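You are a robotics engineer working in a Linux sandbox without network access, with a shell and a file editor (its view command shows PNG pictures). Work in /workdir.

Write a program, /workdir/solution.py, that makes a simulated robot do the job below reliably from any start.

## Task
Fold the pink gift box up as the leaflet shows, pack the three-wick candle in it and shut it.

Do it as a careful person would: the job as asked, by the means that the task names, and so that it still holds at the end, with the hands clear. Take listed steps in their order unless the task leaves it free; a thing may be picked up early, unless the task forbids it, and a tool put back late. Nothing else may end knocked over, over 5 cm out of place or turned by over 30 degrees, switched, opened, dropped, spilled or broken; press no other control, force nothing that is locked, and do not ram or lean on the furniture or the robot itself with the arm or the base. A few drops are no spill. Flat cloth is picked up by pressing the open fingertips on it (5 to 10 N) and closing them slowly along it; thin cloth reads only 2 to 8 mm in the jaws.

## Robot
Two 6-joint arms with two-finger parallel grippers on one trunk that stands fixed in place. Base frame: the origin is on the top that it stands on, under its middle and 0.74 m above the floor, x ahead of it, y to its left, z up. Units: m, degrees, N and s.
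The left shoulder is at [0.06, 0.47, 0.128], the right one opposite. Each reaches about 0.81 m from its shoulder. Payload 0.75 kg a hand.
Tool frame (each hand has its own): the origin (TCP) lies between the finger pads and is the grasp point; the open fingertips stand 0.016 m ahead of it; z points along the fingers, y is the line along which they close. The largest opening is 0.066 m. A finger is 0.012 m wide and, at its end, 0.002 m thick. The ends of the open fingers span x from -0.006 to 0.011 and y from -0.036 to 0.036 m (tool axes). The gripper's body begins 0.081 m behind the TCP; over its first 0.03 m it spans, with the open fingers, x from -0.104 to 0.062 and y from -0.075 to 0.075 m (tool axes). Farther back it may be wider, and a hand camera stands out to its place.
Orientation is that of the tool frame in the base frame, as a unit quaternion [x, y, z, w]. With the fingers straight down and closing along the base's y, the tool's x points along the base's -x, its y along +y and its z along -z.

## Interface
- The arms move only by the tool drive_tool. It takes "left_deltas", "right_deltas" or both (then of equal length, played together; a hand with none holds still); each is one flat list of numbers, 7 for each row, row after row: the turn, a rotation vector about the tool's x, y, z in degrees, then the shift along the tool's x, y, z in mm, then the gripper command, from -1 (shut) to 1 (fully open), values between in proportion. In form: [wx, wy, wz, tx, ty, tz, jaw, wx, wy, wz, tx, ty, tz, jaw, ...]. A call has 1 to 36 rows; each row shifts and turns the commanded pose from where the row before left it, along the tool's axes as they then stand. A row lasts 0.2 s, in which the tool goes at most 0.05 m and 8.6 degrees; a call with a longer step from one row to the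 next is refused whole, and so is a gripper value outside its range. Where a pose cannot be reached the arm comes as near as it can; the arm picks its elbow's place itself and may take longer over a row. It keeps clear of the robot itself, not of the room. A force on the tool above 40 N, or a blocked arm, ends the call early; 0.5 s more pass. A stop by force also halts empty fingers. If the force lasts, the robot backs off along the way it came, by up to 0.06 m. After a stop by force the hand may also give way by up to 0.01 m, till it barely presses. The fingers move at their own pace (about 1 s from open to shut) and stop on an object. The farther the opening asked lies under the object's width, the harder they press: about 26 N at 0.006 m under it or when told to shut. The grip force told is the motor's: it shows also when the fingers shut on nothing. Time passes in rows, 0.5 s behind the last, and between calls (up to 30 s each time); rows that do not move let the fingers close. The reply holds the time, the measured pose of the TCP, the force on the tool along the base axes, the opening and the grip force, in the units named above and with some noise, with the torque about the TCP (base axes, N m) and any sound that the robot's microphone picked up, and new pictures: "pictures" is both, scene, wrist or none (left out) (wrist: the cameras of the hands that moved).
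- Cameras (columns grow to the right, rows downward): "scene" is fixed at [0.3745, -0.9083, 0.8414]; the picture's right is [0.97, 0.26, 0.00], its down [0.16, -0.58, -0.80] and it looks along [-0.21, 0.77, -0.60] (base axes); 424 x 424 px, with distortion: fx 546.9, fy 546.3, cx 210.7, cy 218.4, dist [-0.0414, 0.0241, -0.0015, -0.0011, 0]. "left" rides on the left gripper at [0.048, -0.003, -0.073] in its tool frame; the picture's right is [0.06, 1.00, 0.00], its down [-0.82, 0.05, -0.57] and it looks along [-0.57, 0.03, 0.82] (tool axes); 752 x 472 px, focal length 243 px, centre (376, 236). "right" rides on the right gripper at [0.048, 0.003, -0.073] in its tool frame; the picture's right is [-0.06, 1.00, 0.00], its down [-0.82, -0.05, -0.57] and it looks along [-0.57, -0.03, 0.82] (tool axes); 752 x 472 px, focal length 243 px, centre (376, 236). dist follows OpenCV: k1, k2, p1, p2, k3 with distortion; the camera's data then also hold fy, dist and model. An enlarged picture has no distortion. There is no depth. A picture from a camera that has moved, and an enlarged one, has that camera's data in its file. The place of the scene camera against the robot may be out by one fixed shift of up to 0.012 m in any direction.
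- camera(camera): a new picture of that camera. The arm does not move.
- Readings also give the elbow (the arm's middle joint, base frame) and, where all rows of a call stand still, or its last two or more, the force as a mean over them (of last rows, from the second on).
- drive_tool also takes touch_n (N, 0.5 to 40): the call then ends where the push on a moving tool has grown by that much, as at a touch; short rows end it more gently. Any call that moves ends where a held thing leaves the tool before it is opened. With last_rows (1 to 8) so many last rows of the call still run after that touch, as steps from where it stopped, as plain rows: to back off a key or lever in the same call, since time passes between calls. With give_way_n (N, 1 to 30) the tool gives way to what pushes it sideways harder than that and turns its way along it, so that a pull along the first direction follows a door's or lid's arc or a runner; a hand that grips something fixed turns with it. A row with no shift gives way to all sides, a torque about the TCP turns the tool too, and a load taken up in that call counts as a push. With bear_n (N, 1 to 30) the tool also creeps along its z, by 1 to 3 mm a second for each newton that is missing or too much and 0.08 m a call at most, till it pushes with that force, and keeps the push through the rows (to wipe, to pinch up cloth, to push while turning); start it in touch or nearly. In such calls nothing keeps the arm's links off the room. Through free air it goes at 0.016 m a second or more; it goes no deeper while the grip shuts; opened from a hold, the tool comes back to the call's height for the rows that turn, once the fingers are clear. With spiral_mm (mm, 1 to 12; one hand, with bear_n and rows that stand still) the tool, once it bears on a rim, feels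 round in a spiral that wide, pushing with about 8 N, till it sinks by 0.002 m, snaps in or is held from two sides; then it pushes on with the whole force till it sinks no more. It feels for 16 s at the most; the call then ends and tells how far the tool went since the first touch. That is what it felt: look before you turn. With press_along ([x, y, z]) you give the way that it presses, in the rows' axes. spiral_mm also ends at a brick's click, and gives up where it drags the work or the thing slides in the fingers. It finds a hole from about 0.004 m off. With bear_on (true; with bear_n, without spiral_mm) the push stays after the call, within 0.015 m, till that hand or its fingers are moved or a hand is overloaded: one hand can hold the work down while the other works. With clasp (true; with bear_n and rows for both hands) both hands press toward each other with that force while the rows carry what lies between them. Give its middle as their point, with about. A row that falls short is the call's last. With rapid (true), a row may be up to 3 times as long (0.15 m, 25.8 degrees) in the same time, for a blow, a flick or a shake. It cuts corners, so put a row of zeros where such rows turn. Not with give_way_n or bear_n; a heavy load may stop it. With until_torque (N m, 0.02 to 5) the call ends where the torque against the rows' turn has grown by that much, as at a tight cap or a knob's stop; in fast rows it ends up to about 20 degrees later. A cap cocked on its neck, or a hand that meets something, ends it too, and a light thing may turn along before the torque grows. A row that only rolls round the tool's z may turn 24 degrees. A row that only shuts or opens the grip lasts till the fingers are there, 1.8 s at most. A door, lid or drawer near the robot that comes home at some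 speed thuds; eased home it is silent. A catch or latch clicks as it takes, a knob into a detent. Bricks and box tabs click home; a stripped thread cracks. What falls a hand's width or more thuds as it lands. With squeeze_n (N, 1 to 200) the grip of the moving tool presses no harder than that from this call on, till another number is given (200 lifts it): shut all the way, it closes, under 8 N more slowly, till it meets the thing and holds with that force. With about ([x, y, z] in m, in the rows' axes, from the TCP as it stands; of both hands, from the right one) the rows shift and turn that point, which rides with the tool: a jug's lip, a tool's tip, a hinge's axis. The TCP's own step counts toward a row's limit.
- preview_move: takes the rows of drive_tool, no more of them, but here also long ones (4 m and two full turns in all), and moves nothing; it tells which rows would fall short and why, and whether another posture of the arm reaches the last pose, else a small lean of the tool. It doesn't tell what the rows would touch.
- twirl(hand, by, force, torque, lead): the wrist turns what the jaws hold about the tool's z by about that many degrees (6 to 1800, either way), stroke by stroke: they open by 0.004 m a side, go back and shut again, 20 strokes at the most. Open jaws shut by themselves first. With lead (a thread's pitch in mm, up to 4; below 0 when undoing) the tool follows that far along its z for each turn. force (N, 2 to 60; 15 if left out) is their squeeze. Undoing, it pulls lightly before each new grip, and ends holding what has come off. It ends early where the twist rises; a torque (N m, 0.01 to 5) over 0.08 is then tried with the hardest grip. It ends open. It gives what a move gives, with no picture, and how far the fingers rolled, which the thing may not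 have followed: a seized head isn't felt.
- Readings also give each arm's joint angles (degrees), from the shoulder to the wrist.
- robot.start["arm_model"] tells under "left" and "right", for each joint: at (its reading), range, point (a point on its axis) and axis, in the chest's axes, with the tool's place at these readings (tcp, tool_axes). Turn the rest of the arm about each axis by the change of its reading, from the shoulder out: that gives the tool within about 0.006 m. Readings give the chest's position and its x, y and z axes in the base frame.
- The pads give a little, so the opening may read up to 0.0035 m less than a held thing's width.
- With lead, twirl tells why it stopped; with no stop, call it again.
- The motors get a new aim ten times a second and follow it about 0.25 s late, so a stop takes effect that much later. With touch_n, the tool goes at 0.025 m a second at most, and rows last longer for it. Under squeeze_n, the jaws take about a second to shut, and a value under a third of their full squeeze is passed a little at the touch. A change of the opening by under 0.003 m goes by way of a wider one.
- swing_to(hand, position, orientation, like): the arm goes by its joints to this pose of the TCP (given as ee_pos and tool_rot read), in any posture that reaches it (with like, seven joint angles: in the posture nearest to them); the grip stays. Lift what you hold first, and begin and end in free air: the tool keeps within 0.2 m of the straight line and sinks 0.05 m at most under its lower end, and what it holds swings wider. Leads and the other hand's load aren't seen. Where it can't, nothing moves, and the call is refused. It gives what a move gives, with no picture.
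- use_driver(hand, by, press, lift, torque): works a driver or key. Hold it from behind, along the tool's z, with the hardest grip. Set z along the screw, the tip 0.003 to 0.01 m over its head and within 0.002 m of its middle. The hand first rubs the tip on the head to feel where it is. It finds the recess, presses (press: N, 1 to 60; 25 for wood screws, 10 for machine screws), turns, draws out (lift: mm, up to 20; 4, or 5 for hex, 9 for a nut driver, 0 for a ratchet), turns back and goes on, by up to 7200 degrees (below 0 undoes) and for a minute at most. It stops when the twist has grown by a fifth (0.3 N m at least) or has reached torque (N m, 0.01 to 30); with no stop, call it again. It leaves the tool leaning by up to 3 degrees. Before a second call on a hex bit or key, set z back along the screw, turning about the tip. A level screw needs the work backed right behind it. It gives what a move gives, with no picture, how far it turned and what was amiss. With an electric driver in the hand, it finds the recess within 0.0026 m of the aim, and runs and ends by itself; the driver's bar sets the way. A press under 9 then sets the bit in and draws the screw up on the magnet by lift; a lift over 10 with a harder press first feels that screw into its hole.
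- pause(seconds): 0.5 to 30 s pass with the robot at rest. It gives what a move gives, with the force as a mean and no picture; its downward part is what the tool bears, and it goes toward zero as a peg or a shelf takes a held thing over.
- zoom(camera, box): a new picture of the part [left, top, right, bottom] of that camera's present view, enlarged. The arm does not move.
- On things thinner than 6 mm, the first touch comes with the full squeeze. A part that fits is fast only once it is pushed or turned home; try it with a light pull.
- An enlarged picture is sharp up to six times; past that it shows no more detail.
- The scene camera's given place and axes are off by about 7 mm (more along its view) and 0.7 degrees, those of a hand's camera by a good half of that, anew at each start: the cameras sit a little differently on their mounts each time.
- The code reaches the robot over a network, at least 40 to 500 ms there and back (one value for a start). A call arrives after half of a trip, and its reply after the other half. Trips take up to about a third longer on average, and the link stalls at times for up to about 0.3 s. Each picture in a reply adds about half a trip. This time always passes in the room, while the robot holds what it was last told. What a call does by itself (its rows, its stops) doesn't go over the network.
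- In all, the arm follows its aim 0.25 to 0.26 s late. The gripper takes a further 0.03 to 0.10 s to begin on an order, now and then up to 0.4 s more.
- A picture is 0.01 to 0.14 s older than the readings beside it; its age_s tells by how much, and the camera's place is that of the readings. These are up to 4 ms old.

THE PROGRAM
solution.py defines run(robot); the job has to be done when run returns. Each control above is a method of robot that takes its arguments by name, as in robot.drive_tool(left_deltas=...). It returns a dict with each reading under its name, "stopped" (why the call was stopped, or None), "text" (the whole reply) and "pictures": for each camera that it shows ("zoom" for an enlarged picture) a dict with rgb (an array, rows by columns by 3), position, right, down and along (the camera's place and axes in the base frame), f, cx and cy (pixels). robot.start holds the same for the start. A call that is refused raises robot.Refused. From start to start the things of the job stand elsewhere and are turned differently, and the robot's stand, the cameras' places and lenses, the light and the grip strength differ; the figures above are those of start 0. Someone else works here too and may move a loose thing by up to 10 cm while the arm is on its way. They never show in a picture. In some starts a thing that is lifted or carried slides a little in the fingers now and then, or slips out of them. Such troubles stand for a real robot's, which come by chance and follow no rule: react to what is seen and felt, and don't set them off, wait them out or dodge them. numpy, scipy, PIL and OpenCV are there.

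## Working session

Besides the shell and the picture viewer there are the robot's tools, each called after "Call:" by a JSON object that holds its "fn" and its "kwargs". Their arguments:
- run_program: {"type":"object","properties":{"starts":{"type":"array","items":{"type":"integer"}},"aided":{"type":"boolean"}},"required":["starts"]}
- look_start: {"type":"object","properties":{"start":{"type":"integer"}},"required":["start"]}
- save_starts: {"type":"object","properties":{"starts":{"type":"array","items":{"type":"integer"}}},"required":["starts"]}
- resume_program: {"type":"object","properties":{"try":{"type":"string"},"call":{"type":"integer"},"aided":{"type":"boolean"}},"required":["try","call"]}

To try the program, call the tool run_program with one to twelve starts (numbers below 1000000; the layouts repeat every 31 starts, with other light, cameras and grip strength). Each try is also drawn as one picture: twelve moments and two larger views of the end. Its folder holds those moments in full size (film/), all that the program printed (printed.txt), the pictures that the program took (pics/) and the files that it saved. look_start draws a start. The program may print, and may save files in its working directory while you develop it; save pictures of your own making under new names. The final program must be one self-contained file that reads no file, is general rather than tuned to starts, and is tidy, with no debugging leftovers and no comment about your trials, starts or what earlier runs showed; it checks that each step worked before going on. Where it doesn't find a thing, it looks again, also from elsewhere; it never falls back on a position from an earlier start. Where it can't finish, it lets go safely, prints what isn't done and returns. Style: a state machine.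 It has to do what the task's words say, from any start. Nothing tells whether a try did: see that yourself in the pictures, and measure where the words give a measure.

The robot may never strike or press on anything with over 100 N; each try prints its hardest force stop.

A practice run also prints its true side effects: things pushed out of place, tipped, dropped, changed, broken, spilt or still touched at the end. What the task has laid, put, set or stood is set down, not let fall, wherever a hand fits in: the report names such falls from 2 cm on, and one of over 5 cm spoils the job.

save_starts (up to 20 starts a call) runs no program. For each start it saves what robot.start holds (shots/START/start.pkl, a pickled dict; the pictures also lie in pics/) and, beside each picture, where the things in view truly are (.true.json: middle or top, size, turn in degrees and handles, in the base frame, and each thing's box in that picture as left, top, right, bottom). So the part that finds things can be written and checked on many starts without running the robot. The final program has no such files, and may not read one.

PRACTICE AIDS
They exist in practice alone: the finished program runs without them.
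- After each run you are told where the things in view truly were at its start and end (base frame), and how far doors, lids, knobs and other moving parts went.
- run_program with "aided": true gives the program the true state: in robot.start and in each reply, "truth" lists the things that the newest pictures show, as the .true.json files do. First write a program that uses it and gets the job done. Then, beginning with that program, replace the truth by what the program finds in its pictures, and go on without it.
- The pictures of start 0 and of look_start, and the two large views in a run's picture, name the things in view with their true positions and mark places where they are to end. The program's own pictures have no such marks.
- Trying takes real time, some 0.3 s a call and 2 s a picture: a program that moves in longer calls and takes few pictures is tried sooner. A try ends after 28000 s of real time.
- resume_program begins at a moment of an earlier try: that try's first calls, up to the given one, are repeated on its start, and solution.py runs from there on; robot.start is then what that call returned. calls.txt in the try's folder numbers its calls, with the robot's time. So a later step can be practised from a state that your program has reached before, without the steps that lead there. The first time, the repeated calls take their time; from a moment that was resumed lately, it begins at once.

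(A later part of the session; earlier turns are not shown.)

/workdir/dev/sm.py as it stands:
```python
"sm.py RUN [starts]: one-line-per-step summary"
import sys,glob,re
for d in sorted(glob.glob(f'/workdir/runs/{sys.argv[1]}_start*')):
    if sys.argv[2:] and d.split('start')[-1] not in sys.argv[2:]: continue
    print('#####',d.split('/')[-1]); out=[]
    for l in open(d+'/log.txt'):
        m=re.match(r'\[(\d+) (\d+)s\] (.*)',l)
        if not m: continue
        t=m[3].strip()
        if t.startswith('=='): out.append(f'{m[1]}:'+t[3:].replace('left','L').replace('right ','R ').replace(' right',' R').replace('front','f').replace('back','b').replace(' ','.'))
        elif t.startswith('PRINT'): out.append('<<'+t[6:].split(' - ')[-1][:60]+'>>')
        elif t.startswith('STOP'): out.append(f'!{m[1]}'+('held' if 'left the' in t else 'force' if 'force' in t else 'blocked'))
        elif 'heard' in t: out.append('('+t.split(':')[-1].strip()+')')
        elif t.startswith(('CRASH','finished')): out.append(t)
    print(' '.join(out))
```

Call:
{"fn": "run_program", "kwargs": {"starts": [59,61,62,68,69,70,71,73,75,79], "aided": true}}

```text
start 59: the program ran to its end; ended at 878 s after 403 calls; force stops 0; side effects: none; picture: runs/088_start59/film.png
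truly, at the start (base frame, m): pink gift box middle [0.157, -0.032, 0.002], turned 92.0 degrees; three-wick candle middle [0.111, 0.262, 0.017], turned 37.0 degrees; pink gift box inside top [0.153, -0.032, 0.003], turned 92.0 degrees; pink gift box front wall middle [0.237, -0.03, 0.002], turned to 0.0 degrees (shut 90.0, open 0.0); pink gift box right front ear middle [0.233, 0.079, 0.002], turned to -0.0 degrees (shut 90.0, open 0.0); pink gift box left front ear middle [0.239, -0.138, 0.002], turned to -0.0 degrees (shut 90.0, open 0.0); pink gift box right outer wall middle [0.154, 0.083, 0.002], turned to -0.0 degrees (shut 90.0, open 0.0); pink gift box right wall top middle [0.153, 0.113, 0.002], turned to 0.0 degrees (shut 90.0, open 0.0); pink gift box left outer wall middle [0.16, -0.147, 0.002], turned to -0.0 degrees (shut 90.0, open 0.0); pink gift box right inner wall middle [0.152, 0.142, 0.002], turned to 0.0 degrees (shut 90.0, open 0.0); pink gift box left wall top middle [0.161, -0.177, 0.002], turned to 0.0 degrees (shut 90.0, open 0.0); pink gift box back wall middle [0.076, -0.034, 0.002], turned to -0.0 degrees (shut 90.0, open 0.0); pink gift box right back ear middle [0.075, 0.074, 0.002], turned to 0.0 degrees (shut 90.0, open 0.0); pink gift box left inner wall middle [0.162, -0.206, 0.002], turned to 0.0 degrees (shut 90.0, open 0.0); pink gift box left back ear middle [0.081, -0.143, 0.002], turned to 0.0 degrees (shut 90.0, open 0.0); pink gift box lid middle [-0.003, -0.036, 0.002], turned to -0.0 degrees (shut 90.0, open 0.0)
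truly, at the end (base frame, m): pink gift box middle [0.222, -0.003, 0.001], turned 89.0 degrees; pink gift box left wall top middle [0.22, -0.088, 0.054], turned to 90.1 degrees (shut 90.0, open 0.0); pink gift box right wall top middle [0.223, 0.082, 0.054], turned to 90.3 degrees (shut 90.0, open 0.0); pink gift box left outer wall middle [0.22, -0.091, 0.028], turned to 89.5 degrees (shut 90.0, open 0.0); pink gift box right outer wall middle [0.223, 0.086, 0.028], turned to 89.5 degrees (shut 90.0, open 0.0); pink gift box right front ear middle [0.254, 0.082, 0.027], turned to 89.5 degrees (shut 90.0, open 0.0); pink gift box left lid wing middle [0.22, -0.08, 0.033], turned to 88.8 degrees (shut 90.0, open 0.0); pink gift box left inner wall middle [0.22, -0.084, 0.028], turned to 89.2 degrees (shut 90.0, open 0.0); pink gift box right lid wing middle [0.223, 0.075, 0.033], turned to 88.8 degrees (shut 90.0, open 0.0); pink gift box right inner wall middle [0.223, 0.079, 0.028], turned to 88.9 degrees (shut 90.0, open 0.0); pink gift box lid middle [0.221, -0.003, 0.052], turned to 91.1 degrees (shut 90.0, open 0.0); pink gift box front wall middle [0.276, -0.004, 0.028], turned to 89.0 degrees (shut 90.0, open 0.0); pink gift box tuck flap middle [0.273, -0.004, 0.027], turned to 88.4 degrees (shut 90.0, open 0.0); pink gift box back wall middle [0.168, -0.002, 0.028], turned to 91.4 degrees (shut 90.0, open 0.0)
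truly, parts that move: pink gift box front wall turns from 90 (shut) to 0 (open) degrees: 0 at the start, 0 to 137.1 on the way, 89 at the end; pink gift box right front ear turns from 90 (shut) to 0 (open) degrees: -0 at the start, -1.5 to 170.3 on the way, 89.5 at the end; pink gift box left front ear turns from 90 (shut) to 0 (open) degrees: -0 at the start, -26.4 to 164.3 on the way, 89.5 at the end; pink gift box right outer wall turns from 90 (shut) to 0 (open) degrees: -0 at the start, -0.6 to 90.5 on the way, 89.5 at the end; pink gift box right wall top turns from 90 (shut) to 0 (open) degrees: 0 at the start, 0 to 98.8 on the way, 90.3 at the end; pink gift box left outer wall turns from 90 (shut) to 0 (open) degrees: -0 at the start, -0.1 to 90.5 on the way, 89.5 at the end; pink gift box right inner wall turns from 90 (shut) to 0 (open) degrees: 0 at the start, -0.1 to 108.6 on the way, 88.9 at the end; pink gift box left wall top turns from 90 (shut) to 0 (open) degrees: 0 at the start, 0 to 98.9 on the way, 90.1 at the end

start 61: the program ran to its end; ended at 642 s after 277 calls; force stops 0; side effects: none; picture: runs/088_start61/film.png
truly, at the start (base frame, m): pink gift box middle [0.161, -0.074, 0.002], turned 87.0 degrees; pink gift box inside top [0.157, -0.074, 0.003], turned 87.0 degrees; pink gift box front wall middle [0.241, -0.079, 0.002], turned to 0.0 degrees (shut 90.0, open 0.0); pink gift box left front ear middle [0.234, -0.187, 0.002], turned to -0.0 degrees (shut 90.0, open 0.0); pink gift box right front ear middle [0.247, 0.029, 0.002], turned to -0.0 degrees (shut 90.0, open 0.0); pink gift box left outer wall middle [0.154, -0.189, 0.002], turned to -0.0 degrees (shut 90.0, open 0.0); pink gift box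 right inner wall middle [0.171, 0.099, 0.002], turned to 0.0 degrees (shut 90.0, open 0.0); pink gift box right outer wall middle [0.168, 0.04, 0.002], turned to -0.0 degrees (shut 90.0, open 0.0); pink gift box left wall top middle [0.153, -0.219, 0.002], turned to 0.0 degrees (shut 90.0, open 0.0); pink gift box right wall top middle [0.17, 0.07, 0.002], turned to 0.0 degrees (shut 90.0, open 0.0); pink gift box left inner wall middle [0.151, -0.248, 0.002], turned to 0.0 degrees (shut 90.0, open 0.0); pink gift box back wall middle [0.081, -0.07, 0.002], turned to -0.0 degrees (shut 90.0, open 0.0); pink gift box left back ear middle [0.076, -0.178, 0.002], turned to 0.0 degrees (shut 90.0, open 0.0); pink gift box right back ear middle [0.089, 0.039, 0.002], turned to 0.0 degrees (shut 90.0, open 0.0); pink gift box lid middle [0.002, -0.065, 0.002], turned to -0.0 degrees (shut 90.0, open 0.0); pink gift box left lid wing middle [-0.005, -0.161, 0.002], turned to 0.0 degrees (shut 90.0, open 0.0)
truly, at the end (base frame, m): pink gift box middle [0.203, 0.003, 0.002], turned 95.0 degrees; three-wick candle middle [0.02, 0.217, 0.017], turned -150.0 degrees; pink gift box inside top [0.199, 0.003, 0.003], turned 95.0 degrees; pink gift box left lid wing middle [0.14, -0.099, 0.107], turned to 0.3 degrees (shut 90.0, open 0.0); pink gift box right front ear middle [0.235, 0.093, 0.033], turned to 85.2 degrees (shut 90.0, open 0.0); pink gift box right inner wall middle [0.188, 0.177, 0.002], turned to -0.1 degrees (shut 90.0, open 0.0); pink gift box left inner wall middle [0.218, -0.17, 0.002], turned to -0.1 degrees (shut 90.0, open 0.0); pink gift box right lid wing middle [0.124, 0.093, 0.107], turned to 1.2 degrees (shut 90.0, open 0.0); pink gift box right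 wall top middle [0.191, 0.148, 0.002], turned to 0.5 degrees (shut 90.0, open 0.0); pink gift box left wall top middle [0.215, -0.141, 0.002], turned to 0.5 degrees (shut 90.0, open 0.0); pink gift box left front ear middle [0.25, -0.08, 0.033], turned to 84.0 degrees (shut 90.0, open 0.0); pink gift box right outer wall middle [0.193, 0.118, 0.002], turned to 0.3 degrees (shut 90.0, open 0.0); pink gift box left outer wall middle [0.213, -0.111, 0.002], turned to 0.3 degrees (shut 90.0, open 0.0); pink gift box left back ear middle [0.175, -0.088, 0.03], turned to 80.5 degrees (shut 90.0, open 0.0); pink gift box right back ear middle [0.16, 0.089, 0.03], turned to 79.7 degrees (shut 90.0, open 0.0); pink gift box front wall middle [0.265, 0.009, 0.026], turned to 72.1 degrees (shut 90.0, open 0.0)
truly, parts that move: pink gift box front wall turns from 90 (shut) to 0 (open) degrees: 0 at the start, 0 to 137.2 on the way, 72.1 at the end; pink gift box left front ear turns from 90 (shut) to 0 (open) degrees: -0 at the start, -26.2 to 165.5 on the way, 84 at the end; pink gift box right front ear turns from 90 (shut) to 0 (open) degrees: -0 at the start, -1.7 to 167.7 on the way, 85.2 at the end; pink gift box left outer wall turns from 90 (shut) to 0 (open) degrees: -0 at the start, -0.1 to 0.7 on the way, 0.3 at the end; pink gift box right inner wall turns from 90 (shut) to 0 (open) degrees: 0 at the start, -0.1 to 0 on the way, -0.1 at the end; pink gift box right outer wall turns from 90 (shut) to 0 (open) degrees: -0 at the start, -0.8 to 1.2 on the way, 0.3 at the end; pink gift box left wall top turns from 90 (shut) to 0 (open) degrees: 0 at the start, 0 to 0.9 on the way, 0.5 at the end; pink gift box right wall top turns from 90 (shut) to 0 (open) degrees: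 0 at the start, 0 to 1.1 on the way, 0.5 at the end

start 62: the program ran to its end; ended at 1129 s after 419 calls; force stops 0; side effects: none; picture: runs/088_start62/film.png
truly, at the start (base frame, m): pink gift box middle [0.174, -0.029, 0.002], turned 104.0 degrees; three-wick candle middle [0.165, 0.278, 0.017], turned 38.0 degrees; pink gift box inside top [0.17, -0.03, 0.003], turned 104.0 degrees; pink gift box left front ear middle [0.276, -0.116, 0.002], turned to -0.0 degrees (shut 90.0, open 0.0); pink gift box front wall middle [0.251, -0.01, 0.002], turned to 0.0 degrees (shut 90.0, open 0.0); pink gift box left outer wall middle [0.201, -0.141, 0.002], turned to -0.0 degrees (shut 90.0, open 0.0); pink gift box left wall top middle [0.208, -0.17, 0.002], turned to 0.0 degrees (shut 90.0, open 0.0); pink gift box left inner wall middle [0.215, -0.199, 0.002], turned to 0.0 degrees (shut 90.0, open 0.0); pink gift box right front ear middle [0.225, 0.095, 0.002], turned to -0.0 degrees (shut 90.0, open 0.0); pink gift box left back ear middle [0.122, -0.154, 0.002], turned to 0.0 degrees (shut 90.0, open 0.0); pink gift box right outer wall middle [0.146, 0.082, 0.002], turned to -0.0 degrees (shut 90.0, open 0.0); pink gift box back wall middle [0.095, -0.049, 0.002], turned to -0.0 degrees (shut 90.0, open 0.0); pink gift box right wall top middle [0.139, 0.111, 0.002], turned to 0.0 degrees (shut 90.0, open 0.0); pink gift box right inner wall middle [0.132, 0.14, 0.002], turned to 0.0 degrees (shut 90.0, open 0.0); pink gift box right back ear middle [0.071, 0.057, 0.002], turned to 0.0 degrees (shut 90.0, open 0.0); pink gift box left lid wing middle [0.041, -0.161, 0.002], turned to 0.0 degrees (shut 90.0, open 0.0)
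truly, at the end (base frame, m): pink gift box middle [0.218, 0.001, 0.002], turned 90.0 degrees; three-wick candle middle [0.231, 0.155, 0.017], turned 91.0 degrees; pink gift box left wall top middle [0.218, -0.084, 0.055], turned to 90.1 degrees (shut 90.0, open 0.0); pink gift box right wall top middle [0.218, 0.086, 0.055], turned to 87.8 degrees (shut 90.0, open 0.0); pink gift box left front ear middle [0.248, -0.084, 0.027], turned to 89.5 degrees (shut 90.0, open 0.0); pink gift box right front ear middle [0.249, 0.086, 0.027], turned to 89.5 degrees (shut 90.0, open 0.0); pink gift box right outer wall middle [0.218, 0.089, 0.028], turned to 89.5 degrees (shut 90.0, open 0.0); pink gift box left outer wall middle [0.218, -0.088, 0.028], turned to 89.5 degrees (shut 90.0, open 0.0); pink gift box left lid wing middle [0.218, -0.077, 0.033], turned to 88.8 degrees (shut 90.0, open 0.0); pink gift box right lid wing middle [0.218, 0.078, 0.033], turned to 88.8 degrees (shut 90.0, open 0.0); pink gift box right inner wall middle [0.218, 0.082, 0.029], turned to 91.4 degrees (shut 90.0, open 0.0); pink gift box left inner wall middle [0.218, -0.081, 0.029], turned to 89.1 degrees (shut 90.0, open 0.0); pink gift box lid middle [0.217, 0.001, 0.052], turned to 91.1 degrees (shut 90.0, open 0.0); pink gift box front wall middle [0.272, 0.001, 0.028], turned to 89.0 degrees (shut 90.0, open 0.0); pink gift box tuck flap middle [0.269, 0.001, 0.027], turned to 88.4 degrees (shut 90.0, open 0.0); pink gift box back wall middle [0.164, 0.001, 0.028], turned to 91.4 degrees (shut 90.0, open 0.0)
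truly, parts that move: pink gift box left front ear turns from 90 (shut) to 0 (open) degrees: -0 at the start, -26 to 163 on the way, 89.5 at the end; pink gift box front wall turns from 90 (shut) to 0 (open) degrees: 0 at the start, 0 to 137.3 on the way, 89 at the end; pink gift box left outer wall turns from 90 (shut) to 0 (open) degrees: -0 at the start, -0.1 to 90.5 on the way, 89.5 at the end; pink gift box left wall top turns from 90 (shut) to 0 (open) degrees: 0 at the start, 0 to 98.2 on the way, 90.1 at the end; pink gift box left inner wall turns from 90 (shut) to 0 (open) degrees: 0 at the start, -0.1 to 108.1 on the way, 89.1 at the end; pink gift box right front ear turns from 90 (shut) to 0 (open) degrees: -0 at the start, -1.6 to 172 on the way, 89.5 at the end; pink gift box left back ear turns from 90 (shut) to 0 (open) degrees: 0 at the start, -37.5 to 151.5 on the way, 89.5 at the end; pink gift box right outer wall turns from 90 (shut) to 0 (open) degrees: -0 at the start, -0.4 to 90.5 on the way, 89.5 at the end

start 68: the program ran to its end; ended at 994 s after 445 calls; force stops 0; side effects: none; picture: runs/088_start68/film.png
truly, at the start (base frame, m): pink gift box middle [0.197, 0.041, 0.002], turned 58.0 degrees; three-wick candle middle [0.078, 0.297, 0.017], turned 7.0 degrees; pink gift box inside top [0.193, 0.043, 0.003], turned 58.0 degrees; pink gift box right inner wall middle [0.288, 0.189, 0.002], turned to 0.0 degrees (shut 90.0, open 0.0); pink gift box right wall top middle [0.273, 0.164, 0.002], turned to 0.0 degrees (shut 90.0, open 0.0); pink gift box right outer wall middle [0.257, 0.139, 0.002], turned to -0.0 degrees (shut 90.0, open 0.0); pink gift box right back ear middle [0.187, 0.175, 0.002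], turned to 0.0 degrees (shut 90.0, open 0.0); pink gift box right front ear middle [0.321, 0.091, 0.002], turned to -0.0 degrees (shut 90.0, open 0.0)
truly, at the end (base frame, m): pink gift box middle [0.211, -0.005, 0.001], turned 89.0 degrees; pink gift box left wall top middle [0.21, -0.09, 0.055], turned to 88.8 degrees (shut 90.0, open 0.0); pink gift box right wall top middle [0.213, 0.08, 0.054], turned to 90.9 degrees (shut 90.0, open 0.0); pink gift box left front ear middle [0.241, -0.091, 0.027], turned to 89.5 degrees (shut 90.0, open 0.0); pink gift box left outer wall middle [0.21, -0.094, 0.028], turned to 89.5 degrees (shut 90.0, open 0.0); pink gift box left lid wing middle [0.21, -0.083, 0.033], turned to 88.8 degrees (shut 90.0, open 0.0); pink gift box right outer wall middle [0.213, 0.083, 0.028], turned to 89.5 degrees (shut 90.0, open 0.0); pink gift box left inner wall middle [0.21, -0.087, 0.029], turned to 90.4 degrees (shut 90.0, open 0.0); pink gift box right front ear middle [0.244, 0.079, 0.027], turned to 89.5 degrees (shut 90.0, open 0.0); pink gift box right lid wing middle [0.212, 0.072, 0.033], turned to 88.8 degrees (shut 90.0, open 0.0); pink gift box right inner wall middle [0.213, 0.076, 0.028], turned to 88.4 degrees (shut 90.0, open 0.0); pink gift box lid middle [0.211, -0.005, 0.052], turned to 91.1 degrees (shut 90.0, open 0.0); pink gift box front wall middle [0.266, -0.006, 0.028], turned to 89.0 degrees (shut 90.0, open 0.0); pink gift box tuck flap middle [0.263, -0.006, 0.027], turned to 88.4 degrees (shut 90.0, open 0.0); pink gift box back wall middle [0.158, -0.004, 0.028], turned to 91.4 degrees (shut 90.0, open 0.0)
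truly, parts that move: pink gift box right inner wall turns from 90 (shut) to 0 (open) degrees: 0 at the start, -0.1 to 109 on the way, 88.4 at the end; pink gift box right wall top turns from 90 (shut) to 0 (open) degrees: 0 at the start, 0 to 98.6 on the way, 90.9 at the end; pink gift box right outer wall turns from 90 (shut) to 0 (open) degrees: -0 at the start, -0.6 to 90.5 on the way, 89.5 at the end; pink gift box right back ear turns from 90 (shut) to 0 (open) degrees: 0 at the start, -38.9 to 157.6 on the way, 89.5 at the end; pink gift box right front ear turns from 90 (shut) to 0 (open) degrees: -0 at the start, -1.4 to 172 on the way, 89.5 at the end; pink gift box back wall turns from 90 (shut) to 0 (open) degrees: -0 at the start, -0 to 151.9 on the way, 91.4 at the end; pink gift box front wall turns from 90 (shut) to 0 (open) degrees: 0 at the start, 0 to 136.7 on the way, 89 at the end; pink gift box lid turns from 90 (shut) to 0 (open) degrees: -0 at the start, -2.3 to 91.1 on the way, 91.1 at the end

start 69: the program ran to its end; ended at 934 s after 405 calls; force stops 0; side effects: none; picture: runs/088_start69/film.png
truly, at the start (base frame, m): pink gift box middle [0.163, -0.07, 0.002], turned 112.0 degrees; three-wick candle middle [0.039, 0.225, 0.017], turned -162.0 degrees; pink gift box inside top [0.159, -0.071, 0.003], turned 112.0 degrees; pink gift box left front ear middle [0.277, -0.141, 0.002], turned to -0.0 degrees (shut 90.0, open 0.0); pink gift box front wall middle [0.237, -0.04, 0.002], turned to 0.0 degrees (shut 90.0, open 0.0); pink gift box left outer wall middle [0.206, -0.177, 0.002], turned to -0.0 degrees (shut 90.0, open 0.0); pink gift box left wall top middle [0.217, -0.204, 0.002], turned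 to 0.0 degrees (shut 90.0, open 0.0); pink gift box left inner wall middle [0.228, -0.231, 0.002], turned to 0.0 degrees (shut 90.0, open 0.0); pink gift box right front ear middle [0.195, 0.06, 0.002], turned to -0.0 degrees (shut 90.0, open 0.0); pink gift box left back ear middle [0.13, -0.2, 0.002], turned to 0.0 degrees (shut 90.0, open 0.0); pink gift box right outer wall middle [0.119, 0.037, 0.002], turned to -0.0 degrees (shut 90.0, open 0.0); pink gift box back wall middle [0.088, -0.1, 0.002], turned to -0.0 degrees (shut 90.0, open 0.0); pink gift box left lid wing middle [0.05, -0.219, 0.002], turned to 0.0 degrees (shut 90.0, open 0.0); pink gift box lid middle [0.015, -0.13, 0.002], turned to -0.0 degrees (shut 90.0, open 0.0); pink gift box tuck flap middle [-0.055, -0.158, 0.002], turned to -0.0 degrees (shut 90.0, open 0.0)
truly, at the end (base frame, m): pink gift box left wall top middle [0.215, -0.09, 0.055], turned to 89.4 degrees (shut 90.0, open 0.0); pink gift box right wall top middle [0.215, 0.081, 0.054], turned to 90.2 degrees (shut 90.0, open 0.0); pink gift box left outer wall middle [0.215, -0.093, 0.028], turned to 89.5 degrees (shut 90.0, open 0.0); pink gift box right front ear middle [0.246, 0.08, 0.027], turned to 89.5 degrees (shut 90.0, open 0.0); pink gift box right outer wall middle [0.215, 0.084, 0.028], turned to 89.5 degrees (shut 90.0, open 0.0); pink gift box left inner wall middle [0.215, -0.086, 0.029], turned to 89.8 degrees (shut 90.0, open 0.0); pink gift box right lid wing middle [0.215, 0.073, 0.033], turned to 88.8 degrees (shut 90.0, open 0.0); pink gift box right inner wall middle [0.215, 0.077, 0.028], turned to 89.0 degrees (shut 90.0, open 0.0); pink gift box lid middle [0.215, -0.005, 0.052], turned to 91.1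 degrees (shut 90.0, open 0.0); pink gift box front wall middle [0.269, -0.005, 0.028], turned to 89.0 degrees (shut 90.0, open 0.0); pink gift box tuck flap middle [0.266, -0.005, 0.027], turned to 88.4 degrees (shut 90.0, open 0.0); pink gift box back wall middle [0.162, -0.004, 0.028], turned to 91.4 degrees (shut 90.0, open 0.0)
truly, parts that move: pink gift box left front ear turns from 90 (shut) to 0 (open) degrees: -0 at the start, -25.7 to 164.8 on the way, 89.5 at the end; pink gift box front wall turns from 90 (shut) to 0 (open) degrees: 0 at the start, 0 to 137.1 on the way, 89 at the end; pink gift box left outer wall turns from 90 (shut) to 0 (open) degrees: -0 at the start, -0.1 to 90.5 on the way, 89.5 at the end; pink gift box left wall top turns from 90 (shut) to 0 (open) degrees: 0 at the start, 0 to 99.1 on the way, 89.4 at the end; pink gift box left inner wall turns from 90 (shut) to 0 (open) degrees: 0 at the start, 0 to 100.3 on the way, 89.8 at the end; pink gift box right front ear turns from 90 (shut) to 0 (open) degrees: -0 at the start, -1.6 to 168 on the way, 89.5 at the end; pink gift box left back ear turns from 90 (shut) to 0 (open) degrees: 0 at the start, -57.3 to 150.5 on the way, 89.5 at the end; pink gift box right outer wall turns from 90 (shut) to 0 (open) degrees: -0 at the start, -0.2 to 90.5 on the way, 89.5 at the end

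start 70: the program ran to its end; ended at 1016 s after 458 calls; force stops 7, the hardest at 49 N; side effects: none; picture: runs/088_start70/film.png
truly, at the start (base frame, m): pink gift box middle [0.149, 0.124, 0.002], turned 59.0 degrees; three-wick candle middle [0.173, 0.327, 0.019], turned 158.0 degrees; pink gift box inside top [0.145, 0.126, 0.003], turned 59.0 degrees; pink gift box right inner wall middle [0.238, 0.274, 0.002], turned to 0.0 degrees (shut 90.0, open 0.0); pink gift box right wall top middle [0.223, 0.249, 0.002], turned to -0.0 degrees (shut 90.0, open 0.0); pink gift box right outer wall middle [0.208, 0.223, 0.002], turned to -0.0 degrees (shut 90.0, open 0.0); pink gift box right front ear middle [0.272, 0.177, 0.002], turned to -0.0 degrees (shut 90.0, open 0.0); pink gift box right back ear middle [0.136, 0.258, 0.002], turned to 0.0 degrees (shut 90.0, open 0.0); pink gift box right lid wing middle [0.06, 0.289, 0.002], turned to 0.0 degrees (shut 90.0, open 0.0); pink gift box front wall middle [0.217, 0.083, 0.002], turned to -0.0 degrees (shut 90.0, open 0.0); pink gift box back wall middle [0.079, 0.166, 0.002], turned to 0.0 degrees (shut 90.0, open 0.0)
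truly, at the end (base frame, m): pink gift box middle [0.212, -0.007, 0.001], turned 91.0 degrees; pink gift box left wall top middle [0.213, -0.092, 0.054], turned to 90.4 degrees (shut 90.0, open 0.0); pink gift box right wall top middle [0.212, 0.079, 0.054], turned to 90.4 degrees (shut 90.0, open 0.0); pink gift box left front ear middle [0.244, -0.091, 0.027], turned to 89.5 degrees (shut 90.0, open 0.0); pink gift box left outer wall middle [0.213, -0.095, 0.028], turned to 89.5 degrees (shut 90.0, open 0.0); pink gift box left lid wing middle [0.213, -0.084, 0.033], turned to 88.8 degrees (shut 90.0, open 0.0); pink gift box left inner wall middle [0.213, -0.088, 0.028], turned to 88.8 degrees (shut 90.0, open 0.0); pink gift box right front ear middle [0.243, 0.079, 0.027], turned to 89.5 degrees (shut 90.0, open 0.0); pink gift box right outer wall middle [0.212, 0.082, 0.028], turned to 89.5 degrees (shut 90.0, open 0.0); pink gift box right lid wing middle [0.212, 0.071, 0.033], turned to 88.8 degrees (shut 90.0, open 0.0); pink gift box right inner wall middle [0.212, 0.075, 0.028], turned to 88.9 degrees (shut 90.0, open 0.0); pink gift box lid middle [0.212, -0.007, 0.052], turned to 91.1 degrees (shut 90.0, open 0.0); pink gift box front wall middle [0.267, -0.006, 0.028], turned to 89.0 degrees (shut 90.0, open 0.0); pink gift box tuck flap middle [0.264, -0.006, 0.027], turned to 88.4 degrees (shut 90.0, open 0.0); pink gift box back wall middle [0.159, -0.007, 0.028], turned to 91.4 degrees (shut 90.0, open 0.0)
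truly, parts that move: pink gift box right inner wall turns from 90 (shut) to 0 (open) degrees: 0 at the start, 0 to 100.5 on the way, 88.9 at the end; pink gift box right wall top turns from 90 (shut) to 0 (open) degrees: -0 at the start, -0 to 98.2 on the way, 90.4 at the end; pink gift box right outer wall turns from 90 (shut) to 0 (open) degrees: -0 at the start, -0.8 to 90.5 on the way, 89.5 at the end; pink gift box right front ear turns from 90 (shut) to 0 (open) degrees: -0 at the start, -1.7 to 171.4 on the way, 89.5 at the end; pink gift box right back ear turns from 90 (shut) to 0 (open) degrees: 0 at the start, -37.1 to 154.5 on the way, 89.5 at the end; pink gift box right lid wing turns from 90 (shut) to 0 (open) degrees: 0 at the start, -0.7 to 166.7 on the way, 88.8 at the end; pink gift box front wall turns from 90 (shut) to 0 (open) degrees: -0 at the start, -0 to 137.4 on the way, 89 at the end; pink gift box back wall turns from 90 (shut) to 0 (open) degrees: 0 at the start, 0 to 152.1 on the way, 91.4 at the end

start 71: the program ran to its end; ended at 901 s after 375 calls; force stops 14, the hardest at 49 N; side effects: none; picture: runs/088_start71/film.png
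truly, at the start (base frame, m): pink gift box middle [0.156, -0.062, 0.002], turned 66.0 degrees; three-wick candle middle [0.136, 0.343, 0.017], turned 17.0 degrees; pink gift box inside top [0.153, -0.061, 0.003], turned 66.0 degrees; pink gift box right front ear middle [0.273, 0.004, 0.002], turned to -0.0 degrees (shut 90.0, open 0.0); pink gift box front wall middle [0.229, -0.095, 0.002], turned to 0.0 degrees (shut 90.0, open 0.0); pink gift box right outer wall middle [0.204, 0.042, 0.002], turned to -0.0 degrees (shut 90.0, open 0.0); pink gift box right wall top middle [0.217, 0.07, 0.002], turned to 0.0 degrees (shut 90.0, open 0.0); pink gift box right inner wall middle [0.229, 0.096, 0.002], turned to 0.0 degrees (shut 90.0, open 0.0); pink gift box left front ear middle [0.184, -0.194, 0.002], turned to -0.0 degrees (shut 90.0, open 0.0); pink gift box right back ear middle [0.129, 0.069, 0.002], turned to 0.0 degrees (shut 90.0, open 0.0); pink gift box back wall middle [0.083, -0.029, 0.002], turned to -0.0 degrees (shut 90.0, open 0.0); pink gift box left outer wall middle [0.109, -0.167, 0.002], turned to -0.0 degrees (shut 90.0, open 0.0); pink gift box left wall top middle [0.096, -0.194, 0.002], turned to 0.0 degrees (shut 90.0, open 0.0); pink gift box right lid wing middle [0.05, 0.092, 0.002], turned to 0.0 degrees (shut 90.0, open 0.0); pink gift box left back ear middle [0.039, -0.128, 0.002], turned to 0.0 degrees (shut 90.0, open 0.0); pink gift box left inner wall middle [0.084, -0.221, 0.002], turned to 0.0 degrees (shut 90.0, open 0.0)
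truly, at the end (base frame, m): pink gift box middle [0.221, -0.006, 0.002], turned 90.0 degrees; three-wick candle middle [0.172, 0.339, 0.017], turned 26.0 degrees; pink gift box inside top [0.217, -0.006, 0.003], turned 90.0 degrees; pink gift box left lid wing middle [0.162, -0.103, 0.108], turned to 0.4 degrees (shut 90.0, open 0.0); pink gift box right lid wing middle [0.162, 0.09, 0.108], turned to 0.2 degrees (shut 90.0, open 0.0); pink gift box left wall top middle [0.221, -0.092, 0.055], turned to 89.7 degrees (shut 90.0, open 0.0); pink gift box right wall top middle [0.221, 0.079, 0.055], turned to 89.8 degrees (shut 90.0, open 0.0); pink gift box left outer wall middle [0.221, -0.095, 0.028], turned to 89.4 degrees (shut 90.0, open 0.0); pink gift box left front ear middle [0.251, -0.092, 0.027], turned to 89.5 degrees (shut 90.0, open 0.0); pink gift box left inner wall middle [0.221, -0.088, 0.029], turned to 89.5 degrees (shut 90.0, open 0.0); pink gift box right outer wall middle [0.221, 0.082, 0.028], turned to 89.4 degrees (shut 90.0, open 0.0); pink gift box right front ear middle [0.251, 0.079, 0.027], turned to 89.5 degrees (shut 90.0, open 0.0); pink gift box left back ear middle [0.189, -0.092, 0.028], turned to 89.4 degrees (shut 90.0, open 0.0); pink gift box right inner wall middle [0.221, 0.075, 0.029], turned to 89.4 degrees (shut 90.0, open 0.0); pink gift box right back ear middle [0.189, 0.079, 0.028], turned to 89.4 degrees (shut 90.0, open 0.0); pink gift box tuck flap middle [0.158, -0.006, 0.182], turned to -0.0 degrees (shut 90.0, open 0.0)
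truly, parts that move: pink gift box right front ear turns from 90 (shut) to 0 (open) degrees: -0 at the start, -1.5 to 168.7 on the way, 89.5 at the end; pink gift box front wall turns from 90 (shut) to 0 (open) degrees: 0 at the start, 0 to 136.9 on the way, 89.5 at the end; pink gift box right outer wall turns from 90 (shut) to 0 (open) degrees: -0 at the start, -1 to 90.5 on the way, 89.4 at the end; pink gift box right wall top turns from 90 (shut) to 0 (open) degrees: 0 at the start, 0 to 98.8 on the way, 89.8 at the end; pink gift box right inner wall turns from 90 (shut) to 0 (open) degrees: 0 at the start, 0 to 102.6 on the way, 89.4 at the end; pink gift box left front ear turns from 90 (shut) to 0 (open) degrees: -0 at the start, -26.9 to 162.4 on the way, 89.5 at the end; pink gift box right back ear turns from 90 (shut) to 0 (open) degrees: 0 at the start, -42.9 to 156.6 on the way, 89.4 at the end; pink gift box back wall turns from 90 (shut) to 0 (open) degrees: -0 at the start, -0.1 to 153.7 on the way, 87.1 at the end

start 73: the program ran to its end; ended at 1066 s after 411 calls; force stops 0; side effects: none; picture: runs/088_start73/film.png
truly, at the start (base frame, m): pink gift box middle [0.198, -0.065, 0.002], turned 121.0 degrees; three-wick candle middle [0.241, 0.304, 0.017], turned 40.0 degrees; pink gift box inside top [0.194, -0.067, 0.003], turned 121.0 degrees; pink gift box left front ear middle [0.321, -0.117, 0.002], turned to -0.0 degrees (shut 90.0, open 0.0); pink gift box front wall middle [0.266, -0.024, 0.002], turned to 0.0 degrees (shut 90.0, open 0.0); pink gift box left outer wall middle [0.257, -0.164, 0.002], turned to -0.0 degrees (shut 90.0, open 0.0); pink gift box left wall top middle [0.272, -0.189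, 0.002], turned to 0.0 degrees (shut 90.0, open 0.0); pink gift box left inner wall middle [0.287, -0.214, 0.002], turned to 0.0 degrees (shut 90.0, open 0.0); pink gift box left back ear middle [0.185, -0.199, 0.002], turned to 0.0 degrees (shut 90.0, open 0.0); pink gift box right front ear middle [0.21, 0.069, 0.002], turned to -0.0 degrees (shut 90.0, open 0.0); pink gift box back wall middle [0.128, -0.106, 0.002], turned to -0.0 degrees (shut 90.0, open 0.0); pink gift box right outer wall middle [0.139, 0.034, 0.002], turned to -0.0 degrees (shut 90.0, open 0.0); pink gift box right wall top middle [0.123, 0.059, 0.002], turned to 0.0 degrees (shut 90.0, open 0.0); pink gift box left lid wing middle [0.109, -0.23, 0.002], turned to 0.0 degrees (shut 90.0, open 0.0); pink gift box right back ear middle [0.074, -0.013, 0.002], turned to 0.0 degrees (shut 90.0, open 0.0); pink gift box right inner wall middle [0.108, 0.084, 0.002], turned to 0.0 degrees (shut 90.0, open 0.0)
truly, at the end (base frame, m): pink gift box middle [0.212, -0.003, 0.001], turned 92.0 degrees; pink gift box left wall top middle [0.215, -0.089, 0.054], turned to 90.2 degrees (shut 90.0, open 0.0); pink gift box right wall top middle [0.21, 0.082, 0.054], turned to 90.5 degrees (shut 90.0, open 0.0); pink gift box left outer wall middle [0.215, -0.092, 0.028], turned to 89.5 degrees (shut 90.0, open 0.0); pink gift box right outer wall middle [0.21, 0.085, 0.028], turned to 89.5 degrees (shut 90.0, open 0.0); pink gift box left lid wing middle [0.215, -0.081, 0.033], turned to 88.8 degrees (shut 90.0, open 0.0); pink gift box left inner wall middle [0.215, -0.085, 0.028], turned to 89.1 degrees (shut 90.0, open 0.0); pink gift box right lid wing middle [0.21, 0.074, 0.033], turned to 88.8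 degrees (shut 90.0, open 0.0); pink gift box right inner wall middle [0.21, 0.078, 0.028], turned to 88.8 degrees (shut 90.0, open 0.0); pink gift box lid middle [0.212, -0.003, 0.052], turned to 91.1 degrees (shut 90.0, open 0.0); pink gift box front wall middle [0.267, -0.002, 0.028], turned to 89.0 degrees (shut 90.0, open 0.0); pink gift box tuck flap middle [0.264, -0.002, 0.027], turned to 88.4 degrees (shut 90.0, open 0.0); pink gift box back wall middle [0.159, -0.005, 0.028], turned to 91.4 degrees (shut 90.0, open 0.0)
truly, parts that move: pink gift box left front ear turns from 90 (shut) to 0 (open) degrees: -0 at the start, -26.6 to 164.2 on the way, 89.5 at the end; pink gift box front wall turns from 90 (shut) to 0 (open) degrees: 0 at the start, 0 to 137.3 on the way, 89 at the end; pink gift box left outer wall turns from 90 (shut) to 0 (open) degrees: -0 at the start, -0.1 to 90.5 on the way, 89.5 at the end; pink gift box left wall top turns from 90 (shut) to 0 (open) degrees: 0 at the start, 0 to 98.5 on the way, 90.2 at the end; pink gift box left inner wall turns from 90 (shut) to 0 (open) degrees: 0 at the start, 0 to 100 on the way, 89.1 at the end; pink gift box left back ear turns from 90 (shut) to 0 (open) degrees: 0 at the start, -46.2 to 155.5 on the way, 89.5 at the end; pink gift box right front ear turns from 90 (shut) to 0 (open) degrees: -0 at the start, -1.8 to 165.4 on the way, 89.5 at the end; pink gift box back wall turns from 90 (shut) to 0 (open) degrees: -0 at the start, -0.1 to 152.7 on the way, 91.4 at the end

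start 75: the program ran to its end; ended at 850 s after 390 calls; force stops 0; side effects: none; picture: runs/088_start75/film.png
truly, at the start (base frame, m): pink gift box middle [0.149, -0.143, 0.002], turned 55.0 degrees; three-wick candle middle [0.079, 0.267, 0.017], turned 147.0 degrees; pink gift box right inner wall middle [0.249, 0.0, 0.002], turned to 0.0 degrees (shut 90.0, open 0.0); pink gift box right wall top middle [0.232, -0.024, 0.002], turned to 0.0 degrees (shut 90.0, open 0.0); pink gift box right front ear middle [0.276, -0.1, 0.002], turned to -0.0 degrees (shut 90.0, open 0.0); pink gift box right outer wall middle [0.215, -0.049, 0.002], turned to -0.0 degrees (shut 90.0, open 0.0); pink gift box right back ear middle [0.146, -0.009, 0.002], turned to 0.0 degrees (shut 90.0, open 0.0); pink gift box front wall middle [0.215, -0.189, 0.002], turned to 0.0 degrees (shut 90.0, open 0.0); pink gift box right lid wing middle [0.072, 0.027, 0.002], turned to 0.0 degrees (shut 90.0, open 0.0); pink gift box back wall middle [0.083, -0.097, 0.002], turned to -0.0 degrees (shut 90.0, open 0.0); pink gift box left front ear middle [0.152, -0.278, 0.002], turned to -0.0 degrees (shut 90.0, open 0.0); pink gift box lid middle [0.018, -0.053, 0.002], turned to -0.0 degrees (shut 90.0, open 0.0); pink gift box left outer wall middle [0.084, -0.238, 0.002], turned to -0.0 degrees (shut 90.0, open 0.0); pink gift box left wall top middle [0.067, -0.262, 0.002], turned to 0.0 degrees (shut 90.0, open 0.0); pink gift box left back ear middle [0.022, -0.187, 0.002], turned to 0.0 degrees (shut 90.0, open 0.0); pink gift box tuck flap middle [-0.044, -0.01, 0.002], turned to -0.0 degrees (shut 90.0, open 0.0)
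truly, at the end (base frame, m): pink gift box middle [0.216, -0.008, 0.001], turned 90.0 degrees; pink gift box left wall top middle [0.217, -0.093, 0.055], turned to 87.5 degrees (shut 90.0, open 0.0); pink gift box right wall top middle [0.216, 0.078, 0.055], turned to 88.2 degrees (shut 90.0, open 0.0); pink gift box left outer wall middle [0.217, -0.096, 0.028], turned to 89.5 degrees (shut 90.0, open 0.0); pink gift box left front ear middle [0.248, -0.093, 0.027], turned to 89.5 degrees (shut 90.0, open 0.0); pink gift box left lid wing middle [0.217, -0.085, 0.033], turned to 88.8 degrees (shut 90.0, open 0.0); pink gift box left inner wall middle [0.217, -0.089, 0.029], turned to 91.7 degrees (shut 90.0, open 0.0); pink gift box right front ear middle [0.247, 0.078, 0.027], turned to 89.5 degrees (shut 90.0, open 0.0); pink gift box right outer wall middle [0.216, 0.081, 0.028], turned to 89.5 degrees (shut 90.0, open 0.0); pink gift box right lid wing middle [0.216, 0.07, 0.033], turned to 88.8 degrees (shut 90.0, open 0.0); pink gift box right inner wall middle [0.216, 0.074, 0.029], turned to 91.0 degrees (shut 90.0, open 0.0); pink gift box lid middle [0.216, -0.008, 0.052], turned to 91.1 degrees (shut 90.0, open 0.0); pink gift box front wall middle [0.271, -0.007, 0.028], turned to 89.0 degrees (shut 90.0, open 0.0); pink gift box tuck flap middle [0.268, -0.007, 0.027], turned to 88.4 degrees (shut 90.0, open 0.0); pink gift box back wall middle [0.163, -0.008, 0.028], turned to 91.4 degrees (shut 90.0, open 0.0)
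truly, parts that move: pink gift box right inner wall turns from 90 (shut) to 0 (open) degrees: 0 at the start, -0.1 to 109.2 on the way, 91 at the end; pink gift box right wall top turns from 90 (shut) to 0 (open) degrees: 0 at the start, 0 to 98.3 on the way, 88.2 at the end; pink gift box right front ear turns from 90 (shut) to 0 (open) degrees: -0 at the start, -1.6 to 166.7 on the way, 89.5 at the end; pink gift box right outer wall turns from 90 (shut) to 0 (open) degrees: -0 at the start, -0.5 to 90.5 on the way, 89.5 at the end; pink gift box right back ear turns from 90 (shut) to 0 (open) degrees: 0 at the start, -41.1 to 152.4 on the way, 89.5 at the end; pink gift box front wall turns from 90 (shut) to 0 (open) degrees: 0 at the start, 0 to 137 on the way, 89 at the end; pink gift box right lid wing turns from 90 (shut) to 0 (open) degrees: 0 at the start, 0 to 163.6 on the way, 88.8 at the end; pink gift box back wall turns from 90 (shut) to 0 (open) degrees: -0 at the start, -0 to 152.6 on the way, 91.4 at the end

start 79: the program ran to its end; ended at 908 s after 436 calls; force stops 0; side effects: none; picture: runs/088_start79/film.png
truly, at the start (base frame, m): pink gift box middle [0.159, 0.042, 0.002], turned 64.0 degrees; three-wick candle middle [0.202, 0.293, 0.019], turned -68.0 degrees; pink gift box front wall middle [0.231, 0.006, 0.002], turned to -0.0 degrees (shut 90.0, open 0.0); pink gift box right front ear middle [0.278, 0.104, 0.002], turned to -0.0 degrees (shut 90.0, open 0.0); pink gift box left front ear middle [0.183, -0.091, 0.002], turned to -0.0 degrees (shut 90.0, open 0.0); pink gift box right outer wall middle [0.21, 0.145, 0.002], turned to 0.0 degrees (shut 90.0, open 0.0); pink gift box right wall top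 middle [0.223, 0.172, 0.002], turned to -0.0 degrees (shut 90.0, open 0.0); pink gift box left outer wall middle [0.109, -0.062, 0.002], turned to -0.0 degrees (shut 90.0, open 0.0); pink gift box right inner wall middle [0.235, 0.198, 0.002], turned to -0.0 degrees (shut 90.0, open 0.0); pink gift box back wall middle [0.087, 0.077, 0.002], turned to 0.0 degrees (shut 90.0, open 0.0); pink gift box left wall top middle [0.095, -0.089, 0.002], turned to -0.0 degrees (shut 90.0, open 0.0); pink gift box right back ear middle [0.136, 0.174, 0.002], turned to 0.0 degrees (shut 90.0, open 0.0); pink gift box left inner wall middle [0.083, -0.115, 0.002], turned to -0.0 degrees (shut 90.0, open 0.0); pink gift box left back ear middle [0.04, -0.021, 0.002], turned to 0.0 degrees (shut 90.0, open 0.0); pink gift box lid middle [0.016, 0.112, 0.002], turned to 0.0 degrees (shut 90.0, open 0.0); pink gift box right lid wing middle [0.057, 0.198, 0.002], turned to 0.0 degrees (shut 90.0, open 0.0)
truly, at the end (base frame, m): pink gift box middle [0.22, -0.003, 0.002], turned 89.0 degrees; three-wick candle middle [0.241, 0.253, 0.017], turned -91.0 degrees; pink gift box inside top [0.216, -0.003, 0.003], turned 89.0 degrees; pink gift box left lid wing middle [0.159, -0.099, 0.108], turned to 0.8 degrees (shut 90.0, open 0.0); pink gift box right lid wing middle [0.16, 0.093, 0.108], turned to 0.0 degrees (shut 90.0, open 0.0); pink gift box left wall top middle [0.219, -0.089, 0.055], turned to 90.5 degrees (shut 90.0, open 0.0); pink gift box right wall top middle [0.221, 0.082, 0.055], turned to 90.3 degrees (shut 90.0, open 0.0); pink gift box left outer wall middle [0.219, -0.092, 0.028], turned to 89.4 degrees (shut 90.0, open 0.0); pink gift box left front ear middle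 [0.25, -0.089, 0.027], turned to 89.5 degrees (shut 90.0, open 0.0); pink gift box right outer wall middle [0.221, 0.085, 0.028], turned to 89.4 degrees (shut 90.0, open 0.0); pink gift box right front ear middle [0.252, 0.081, 0.027], turned to 89.5 degrees (shut 90.0, open 0.0); pink gift box left inner wall middle [0.219, -0.085, 0.028], turned to 88.7 degrees (shut 90.0, open 0.0); pink gift box right inner wall middle [0.221, 0.078, 0.029], turned to 88.9 degrees (shut 90.0, open 0.0); pink gift box left back ear middle [0.187, -0.088, 0.028], turned to 89.4 degrees (shut 90.0, open 0.0); pink gift box right back ear middle [0.189, 0.082, 0.028], turned to 89.4 degrees (shut 90.0, open 0.0); pink gift box tuck flap middle [0.155, -0.003, 0.182], turned to -0.0 degrees (shut 90.0, open 0.0)
truly, parts that move: pink gift box front wall turns from 90 (shut) to 0 (open) degrees: -0 at the start, -0 to 137.4 on the way, 89.4 at the end; pink gift box right front ear turns from 90 (shut) to 0 (open) degrees: -0 at the start, -1.8 to 166.5 on the way, 89.5 at the end; pink gift box left front ear turns from 90 (shut) to 0 (open) degrees: -0 at the start, -25.2 to 168.1 on the way, 89.5 at the end; pink gift box right outer wall turns from 90 (shut) to 0 (open) degrees: 0 at the start, -0.7 to 90.5 on the way, 89.4 at the end; pink gift box right wall top turns from 90 (shut) to 0 (open) degrees: -0 at the start, -0.1 to 98.5 on the way, 90.3 at the end; pink gift box left outer wall turns from 90 (shut) to 0 (open) degrees: -0 at the start, -0.1 to 90.5 on the way, 89.4 at the end; pink gift box right inner wall turns from 90 (shut) to 0 (open) degrees: -0 at the start, -0 to 104.2 on the way, 88.9 at the end; pink gift box back wall turns from 90 (shut) to 0 (open) degrees: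 0 at the start, 0 to 153.5 on the way, 86.3 at the end
```

```bash
cd /workdir; python3 dev/sm.py 088 | cut -c1-1500 | sed 's/finished.*//'
```

```text
##### 088_start59
0:find_blank 17:find_candle 22:drag_blank 35:park_candle 55:survey_again 68:flip_ear.f 83:raise_wall.f 101:slide_to_b_station 113:flip_ear.b 128:raise_wall.b 159:fold_ear.L.f 175:fold_ear.L.b 183:fold_ear.R.f 201:fold_ear.R.b 209:right_b_wall.R 217:raise_side.R 228:right_b_wall.R 236:roll_side.R (click, click) 249:seat_side.R 259:raise_side.L 280:roll_side.L (click, click) 293:seat_side.L 303:pack_candle 327:bend_flap.L.wing 342:fold_wing.L 350:bend_flap.R.wing 367:fold_wing.R 375:bend_flap.R.tuck 383:shut_lid.R 403:end <<The candle is packed and the box is shut.>> 
##### 088_start61
0:find_blank 17:find_candle 21:drag_blank 34:park_candle 44:survey_again 57:flip_ear.f 72:raise_wall.f 90:slide_to_b_station 102:flip_ear.b 124:flip_ear.b 139:raise_wall.b 176:fold_ear.L.f 192:fold_ear.L.b 200:fold_ear.R.f 218:fold_ear.R.b 226:right_b_wall.R 234:right_b_wall.R 242:right_b_wall.R 250:right_b_wall.R 258:right_b_wall.R 266:right_b_wall.R 274:right_b_wall.R <<Not done: roll the sides over the ears until their tabs clic>> 
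##### 088_start62
0:find_blank 17:find_candle 21:drag_blank 34:park_candle 54:survey_again 67:flip_ear.f 89:raise_wall.f 107:slide_to_b_station 119:flip_ear.b 134:raise_wall.b 165:fold_ear.L.f 181:fold_ear.L.b 189:fold_ear.R.f 207:fold_ear.R.b 215:right_b_wall.R 223:raise_side.R 234:right_b_wall.R 242:roll_side.R !248held !249held (click, click) 258:seat_side.R 268:raise_side.L 289:roll_side.L (click, click) 302:seat_side.L 312:pack_candle 342:bend_flap.L.wing 358:fold_wing.L 366:bend_flap.R.wing 383:fold_wing.R 391:bend_flap.R.tuck 399:shut_lid.R 419:end <<The candle is packed and the box is shut.>> 
##### 088_start68
0:find_blank 17:find_candle 22:drag_blank 35:draw_candle_out 46:draw_candle_out 57:draw_candle_out 68:draw_candle_out 79:park_candle 99:survey_again 112:flip_ear.f 126:raise_wall.f 144:slide_to_b_station 156:flip_ear.b 170:raise_wall.b 201:fold_ear.L.f 217:fold_ear.L.b 225:fold_ear.R.f 243:fold_ear.R.b 251:right_b_wall.R 259:raise_side.R 270:right_b_wall.R 278:roll_side.R (click, click) 291:seat_side.R 301:raise_side.L 322:roll_side.L (click, click) 335:seat_side.L 345:pack_candle 369:bend_flap.L.wing 384:fold_wing.L 392:bend_flap.R.wing 409:fold_wing.R 417:bend_flap.R.tuck 425:shut_lid.R 445:end <<The candle is packed and the box is shut.>> 
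##### 088_start69
0:find_blank 17:find_candle 22:drag_blank 35:park_candle 55:survey_again 68:flip_ear.f 83:raise_wall.f 101:slide_to_b_station 113:flip_ear.b 128:raise_wall.b 159:fold_ear.L.f 175:fold_ear.L.b 183:fold_ear.R.f 201:fold_ear.R.b 209:right_b_wall.R 217:raise_side.R 228:right_b_wall.R 236:roll_side.R (click, click) 249:seat_side.R 259:raise_side.L 280:roll_side.L (click, click) 293:seat_side.L 303:pack_candle 327:bend_flap.L.wing 342:fold_wing.L 350:bend_flap.R.wing 367:fold_wing.R 375:bend_flap.R.tuck 383:shut_lid.R !392held 405:end <<The candle is packed and the box is shut.>> 
##### 088_start70
0:find_blank 17:find_candle 22:park_candle 42:drag_blank !48force !49force 56:drag_blank 69:survey_again 82:flip_ear.f 97:raise_wall.f 115:slide_to_b_station 127:flip_ear.b 142:raise_wall.b 173:fold_ear.L.f 189:fold_ear.L.b 197:fold_ear.R.f 215:fold_ear.R.b 223:right_b_wall.R 231:raise_side.R 242:right_b_wall.R 250:roll_side.R !257held !258held (click, click) 266:seat_side.R 276:raise_side.L 297:roll_side.L !304held (click, click) 312:seat_side.L 322:pack_candle 334:draw_candle_out !339force !340force !341force <<draw_candle_out: stopped in row 1 (left hand): the force on >> 341:recover 346:draw_candle_out !351force !352force 358:pack_candle 380:bend_flap.L.wing 395:fold_wing.L 403:bend_flap.R.wing 420:fold_wing.R 428:bend_flap.R.tuck 436:shut_lid.R !445held 458:end <<The candle is packed and the box is shut.>> 
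##### 088_start71
0:find_blank 17:find_candle 22:drag_blank 35:draw_candle_out !40force !41force 48:draw_candle_out !53force !54force 61:survey_again 74:flip_ear.f 97:raise_wall.f 115:slide_to_b_station 127:flip_ear.b 148:raise_wall.b 179:fold_ear.L.f 195:fold_ear.L.b 203:fold_ear.R.f 221:fold_ear.R.b 229:right_b_wall.R 237:raise_side.R 248:right_b_wall.R 256:roll_side.R (click, click) 269:seat_side.R 279:raise_side.L 300:roll_side.L (click, click) 313:seat_side.L 323:draw_candle_out !330force !331force 338:draw_candle_out !343force !344force 351:draw_candle_out !356force !357force !358force <<draw_candle_out: stopped in row 3 (left hand): the force on >> 358:recover 363:draw_candle_out !368force !369force !370force <<draw_candle_out: stopped in row 3 (left hand): the force on >> 370:recover 375:draw_candle_out <<Not done: set the candle in the box; fold the wings and the >> 
##### 088_start73
0:find_blank 17:find_candle 21:drag_blank 34:park_candle 54:survey_again 67:flip_ear.f 82:raise_wall.f 100:slide_to_b_station 112:flip_ear.b 127:raise_wall.b 158:fold_ear.L.f 174:fold_ear.L.b 182:fold_ear.R.f 200:fold_ear.R.b 208:right_b_wall.R 216:raise_side.R 227:right_b_wall.R 235:roll_side.R !242held (click, click) 250:seat_side.R 260:raise_side.L 281:roll_side.L !287held !288held (click, click) 297:seat_side.L 307:pack_candle 331:bend_flap.L.wing 346:fold_wing.L 354:bend_flap.R.wing 371:fold_wing.R 379:bend_flap.R.tuck 387:shut_lid.R !396held !398held 411:end <<The candle is packed and the box is shut.>> 
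##### 088_start75
0:find_blank 17:find_candle 22:drag_blank 35:park_candle 43:survey_again 56:flip_ear.f 71:raise_wall.f 89:slide_to_b_station 101:flip_ear.b 115:raise_wall.b 146:fold_ear.L.f 162:fold_ear.L.b 170:fold_ear.R.f 188:fold_ear.R.b 196:right_b_wall.R 204:raise_side.R 215:right_b_wall.R 223:roll_side.R (click, click) 236:seat_side.R 246:raise_side.L 267:roll_side.L (click, click) 280:seat_side.L 290:pack_candle 314:bend_flap.L.wing 329:fold_wing.L 337:bend_flap.R.wing 354:fold_wing.R 362:bend_flap.R.tuck 370:shut_lid.R 390:end <<The candle is packed and the box is shut.>> 
##### 088_start79
0:find_blank 17:find_candle 21:park_candle 41:drag_blank 54:survey_again 67:flip_ear.f 81:raise_wall.f 99:slide_to_b_station 111:flip_ear.b 125:raise_wall.b 156:fold_ear.L.f 172:fold_ear.L.b 180:fold_ear.R.f 198:fold_ear.R.b 206:right_b_wall.R 214:raise_side.R 225:right_b_wall.R 233:roll_side.R (click, click) 246:seat_side.R 256:raise_side.L 277:roll_side.L (click, click) 290:seat_side.L 300:pack_candle <<pack_candle: the candle does not lie well in the fingers>> 313:recover 321:find_candle 325:pack_candle <<pack_candle: the candle does not lie well in the fingers>> 336:recover 344:find_candle 348:pack_candle <<pack_candle: the candle does not lie well in the fingers>> 359:recover 367:find_candle 371:pack_candle <<pack_candle: the candle does not lie well in the fingers>> 382:recover 390:find_candle 394:pack_candle <<pack_candle: the candle does not lie well in the fingers>> 405:recover 413:find_candle 417:pack_candle <<pack_candle: the candle does not lie well in the fingers>> 428:recover 436:find_candle <<Not done: find the blank and the candle; take the candle out>> 
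```

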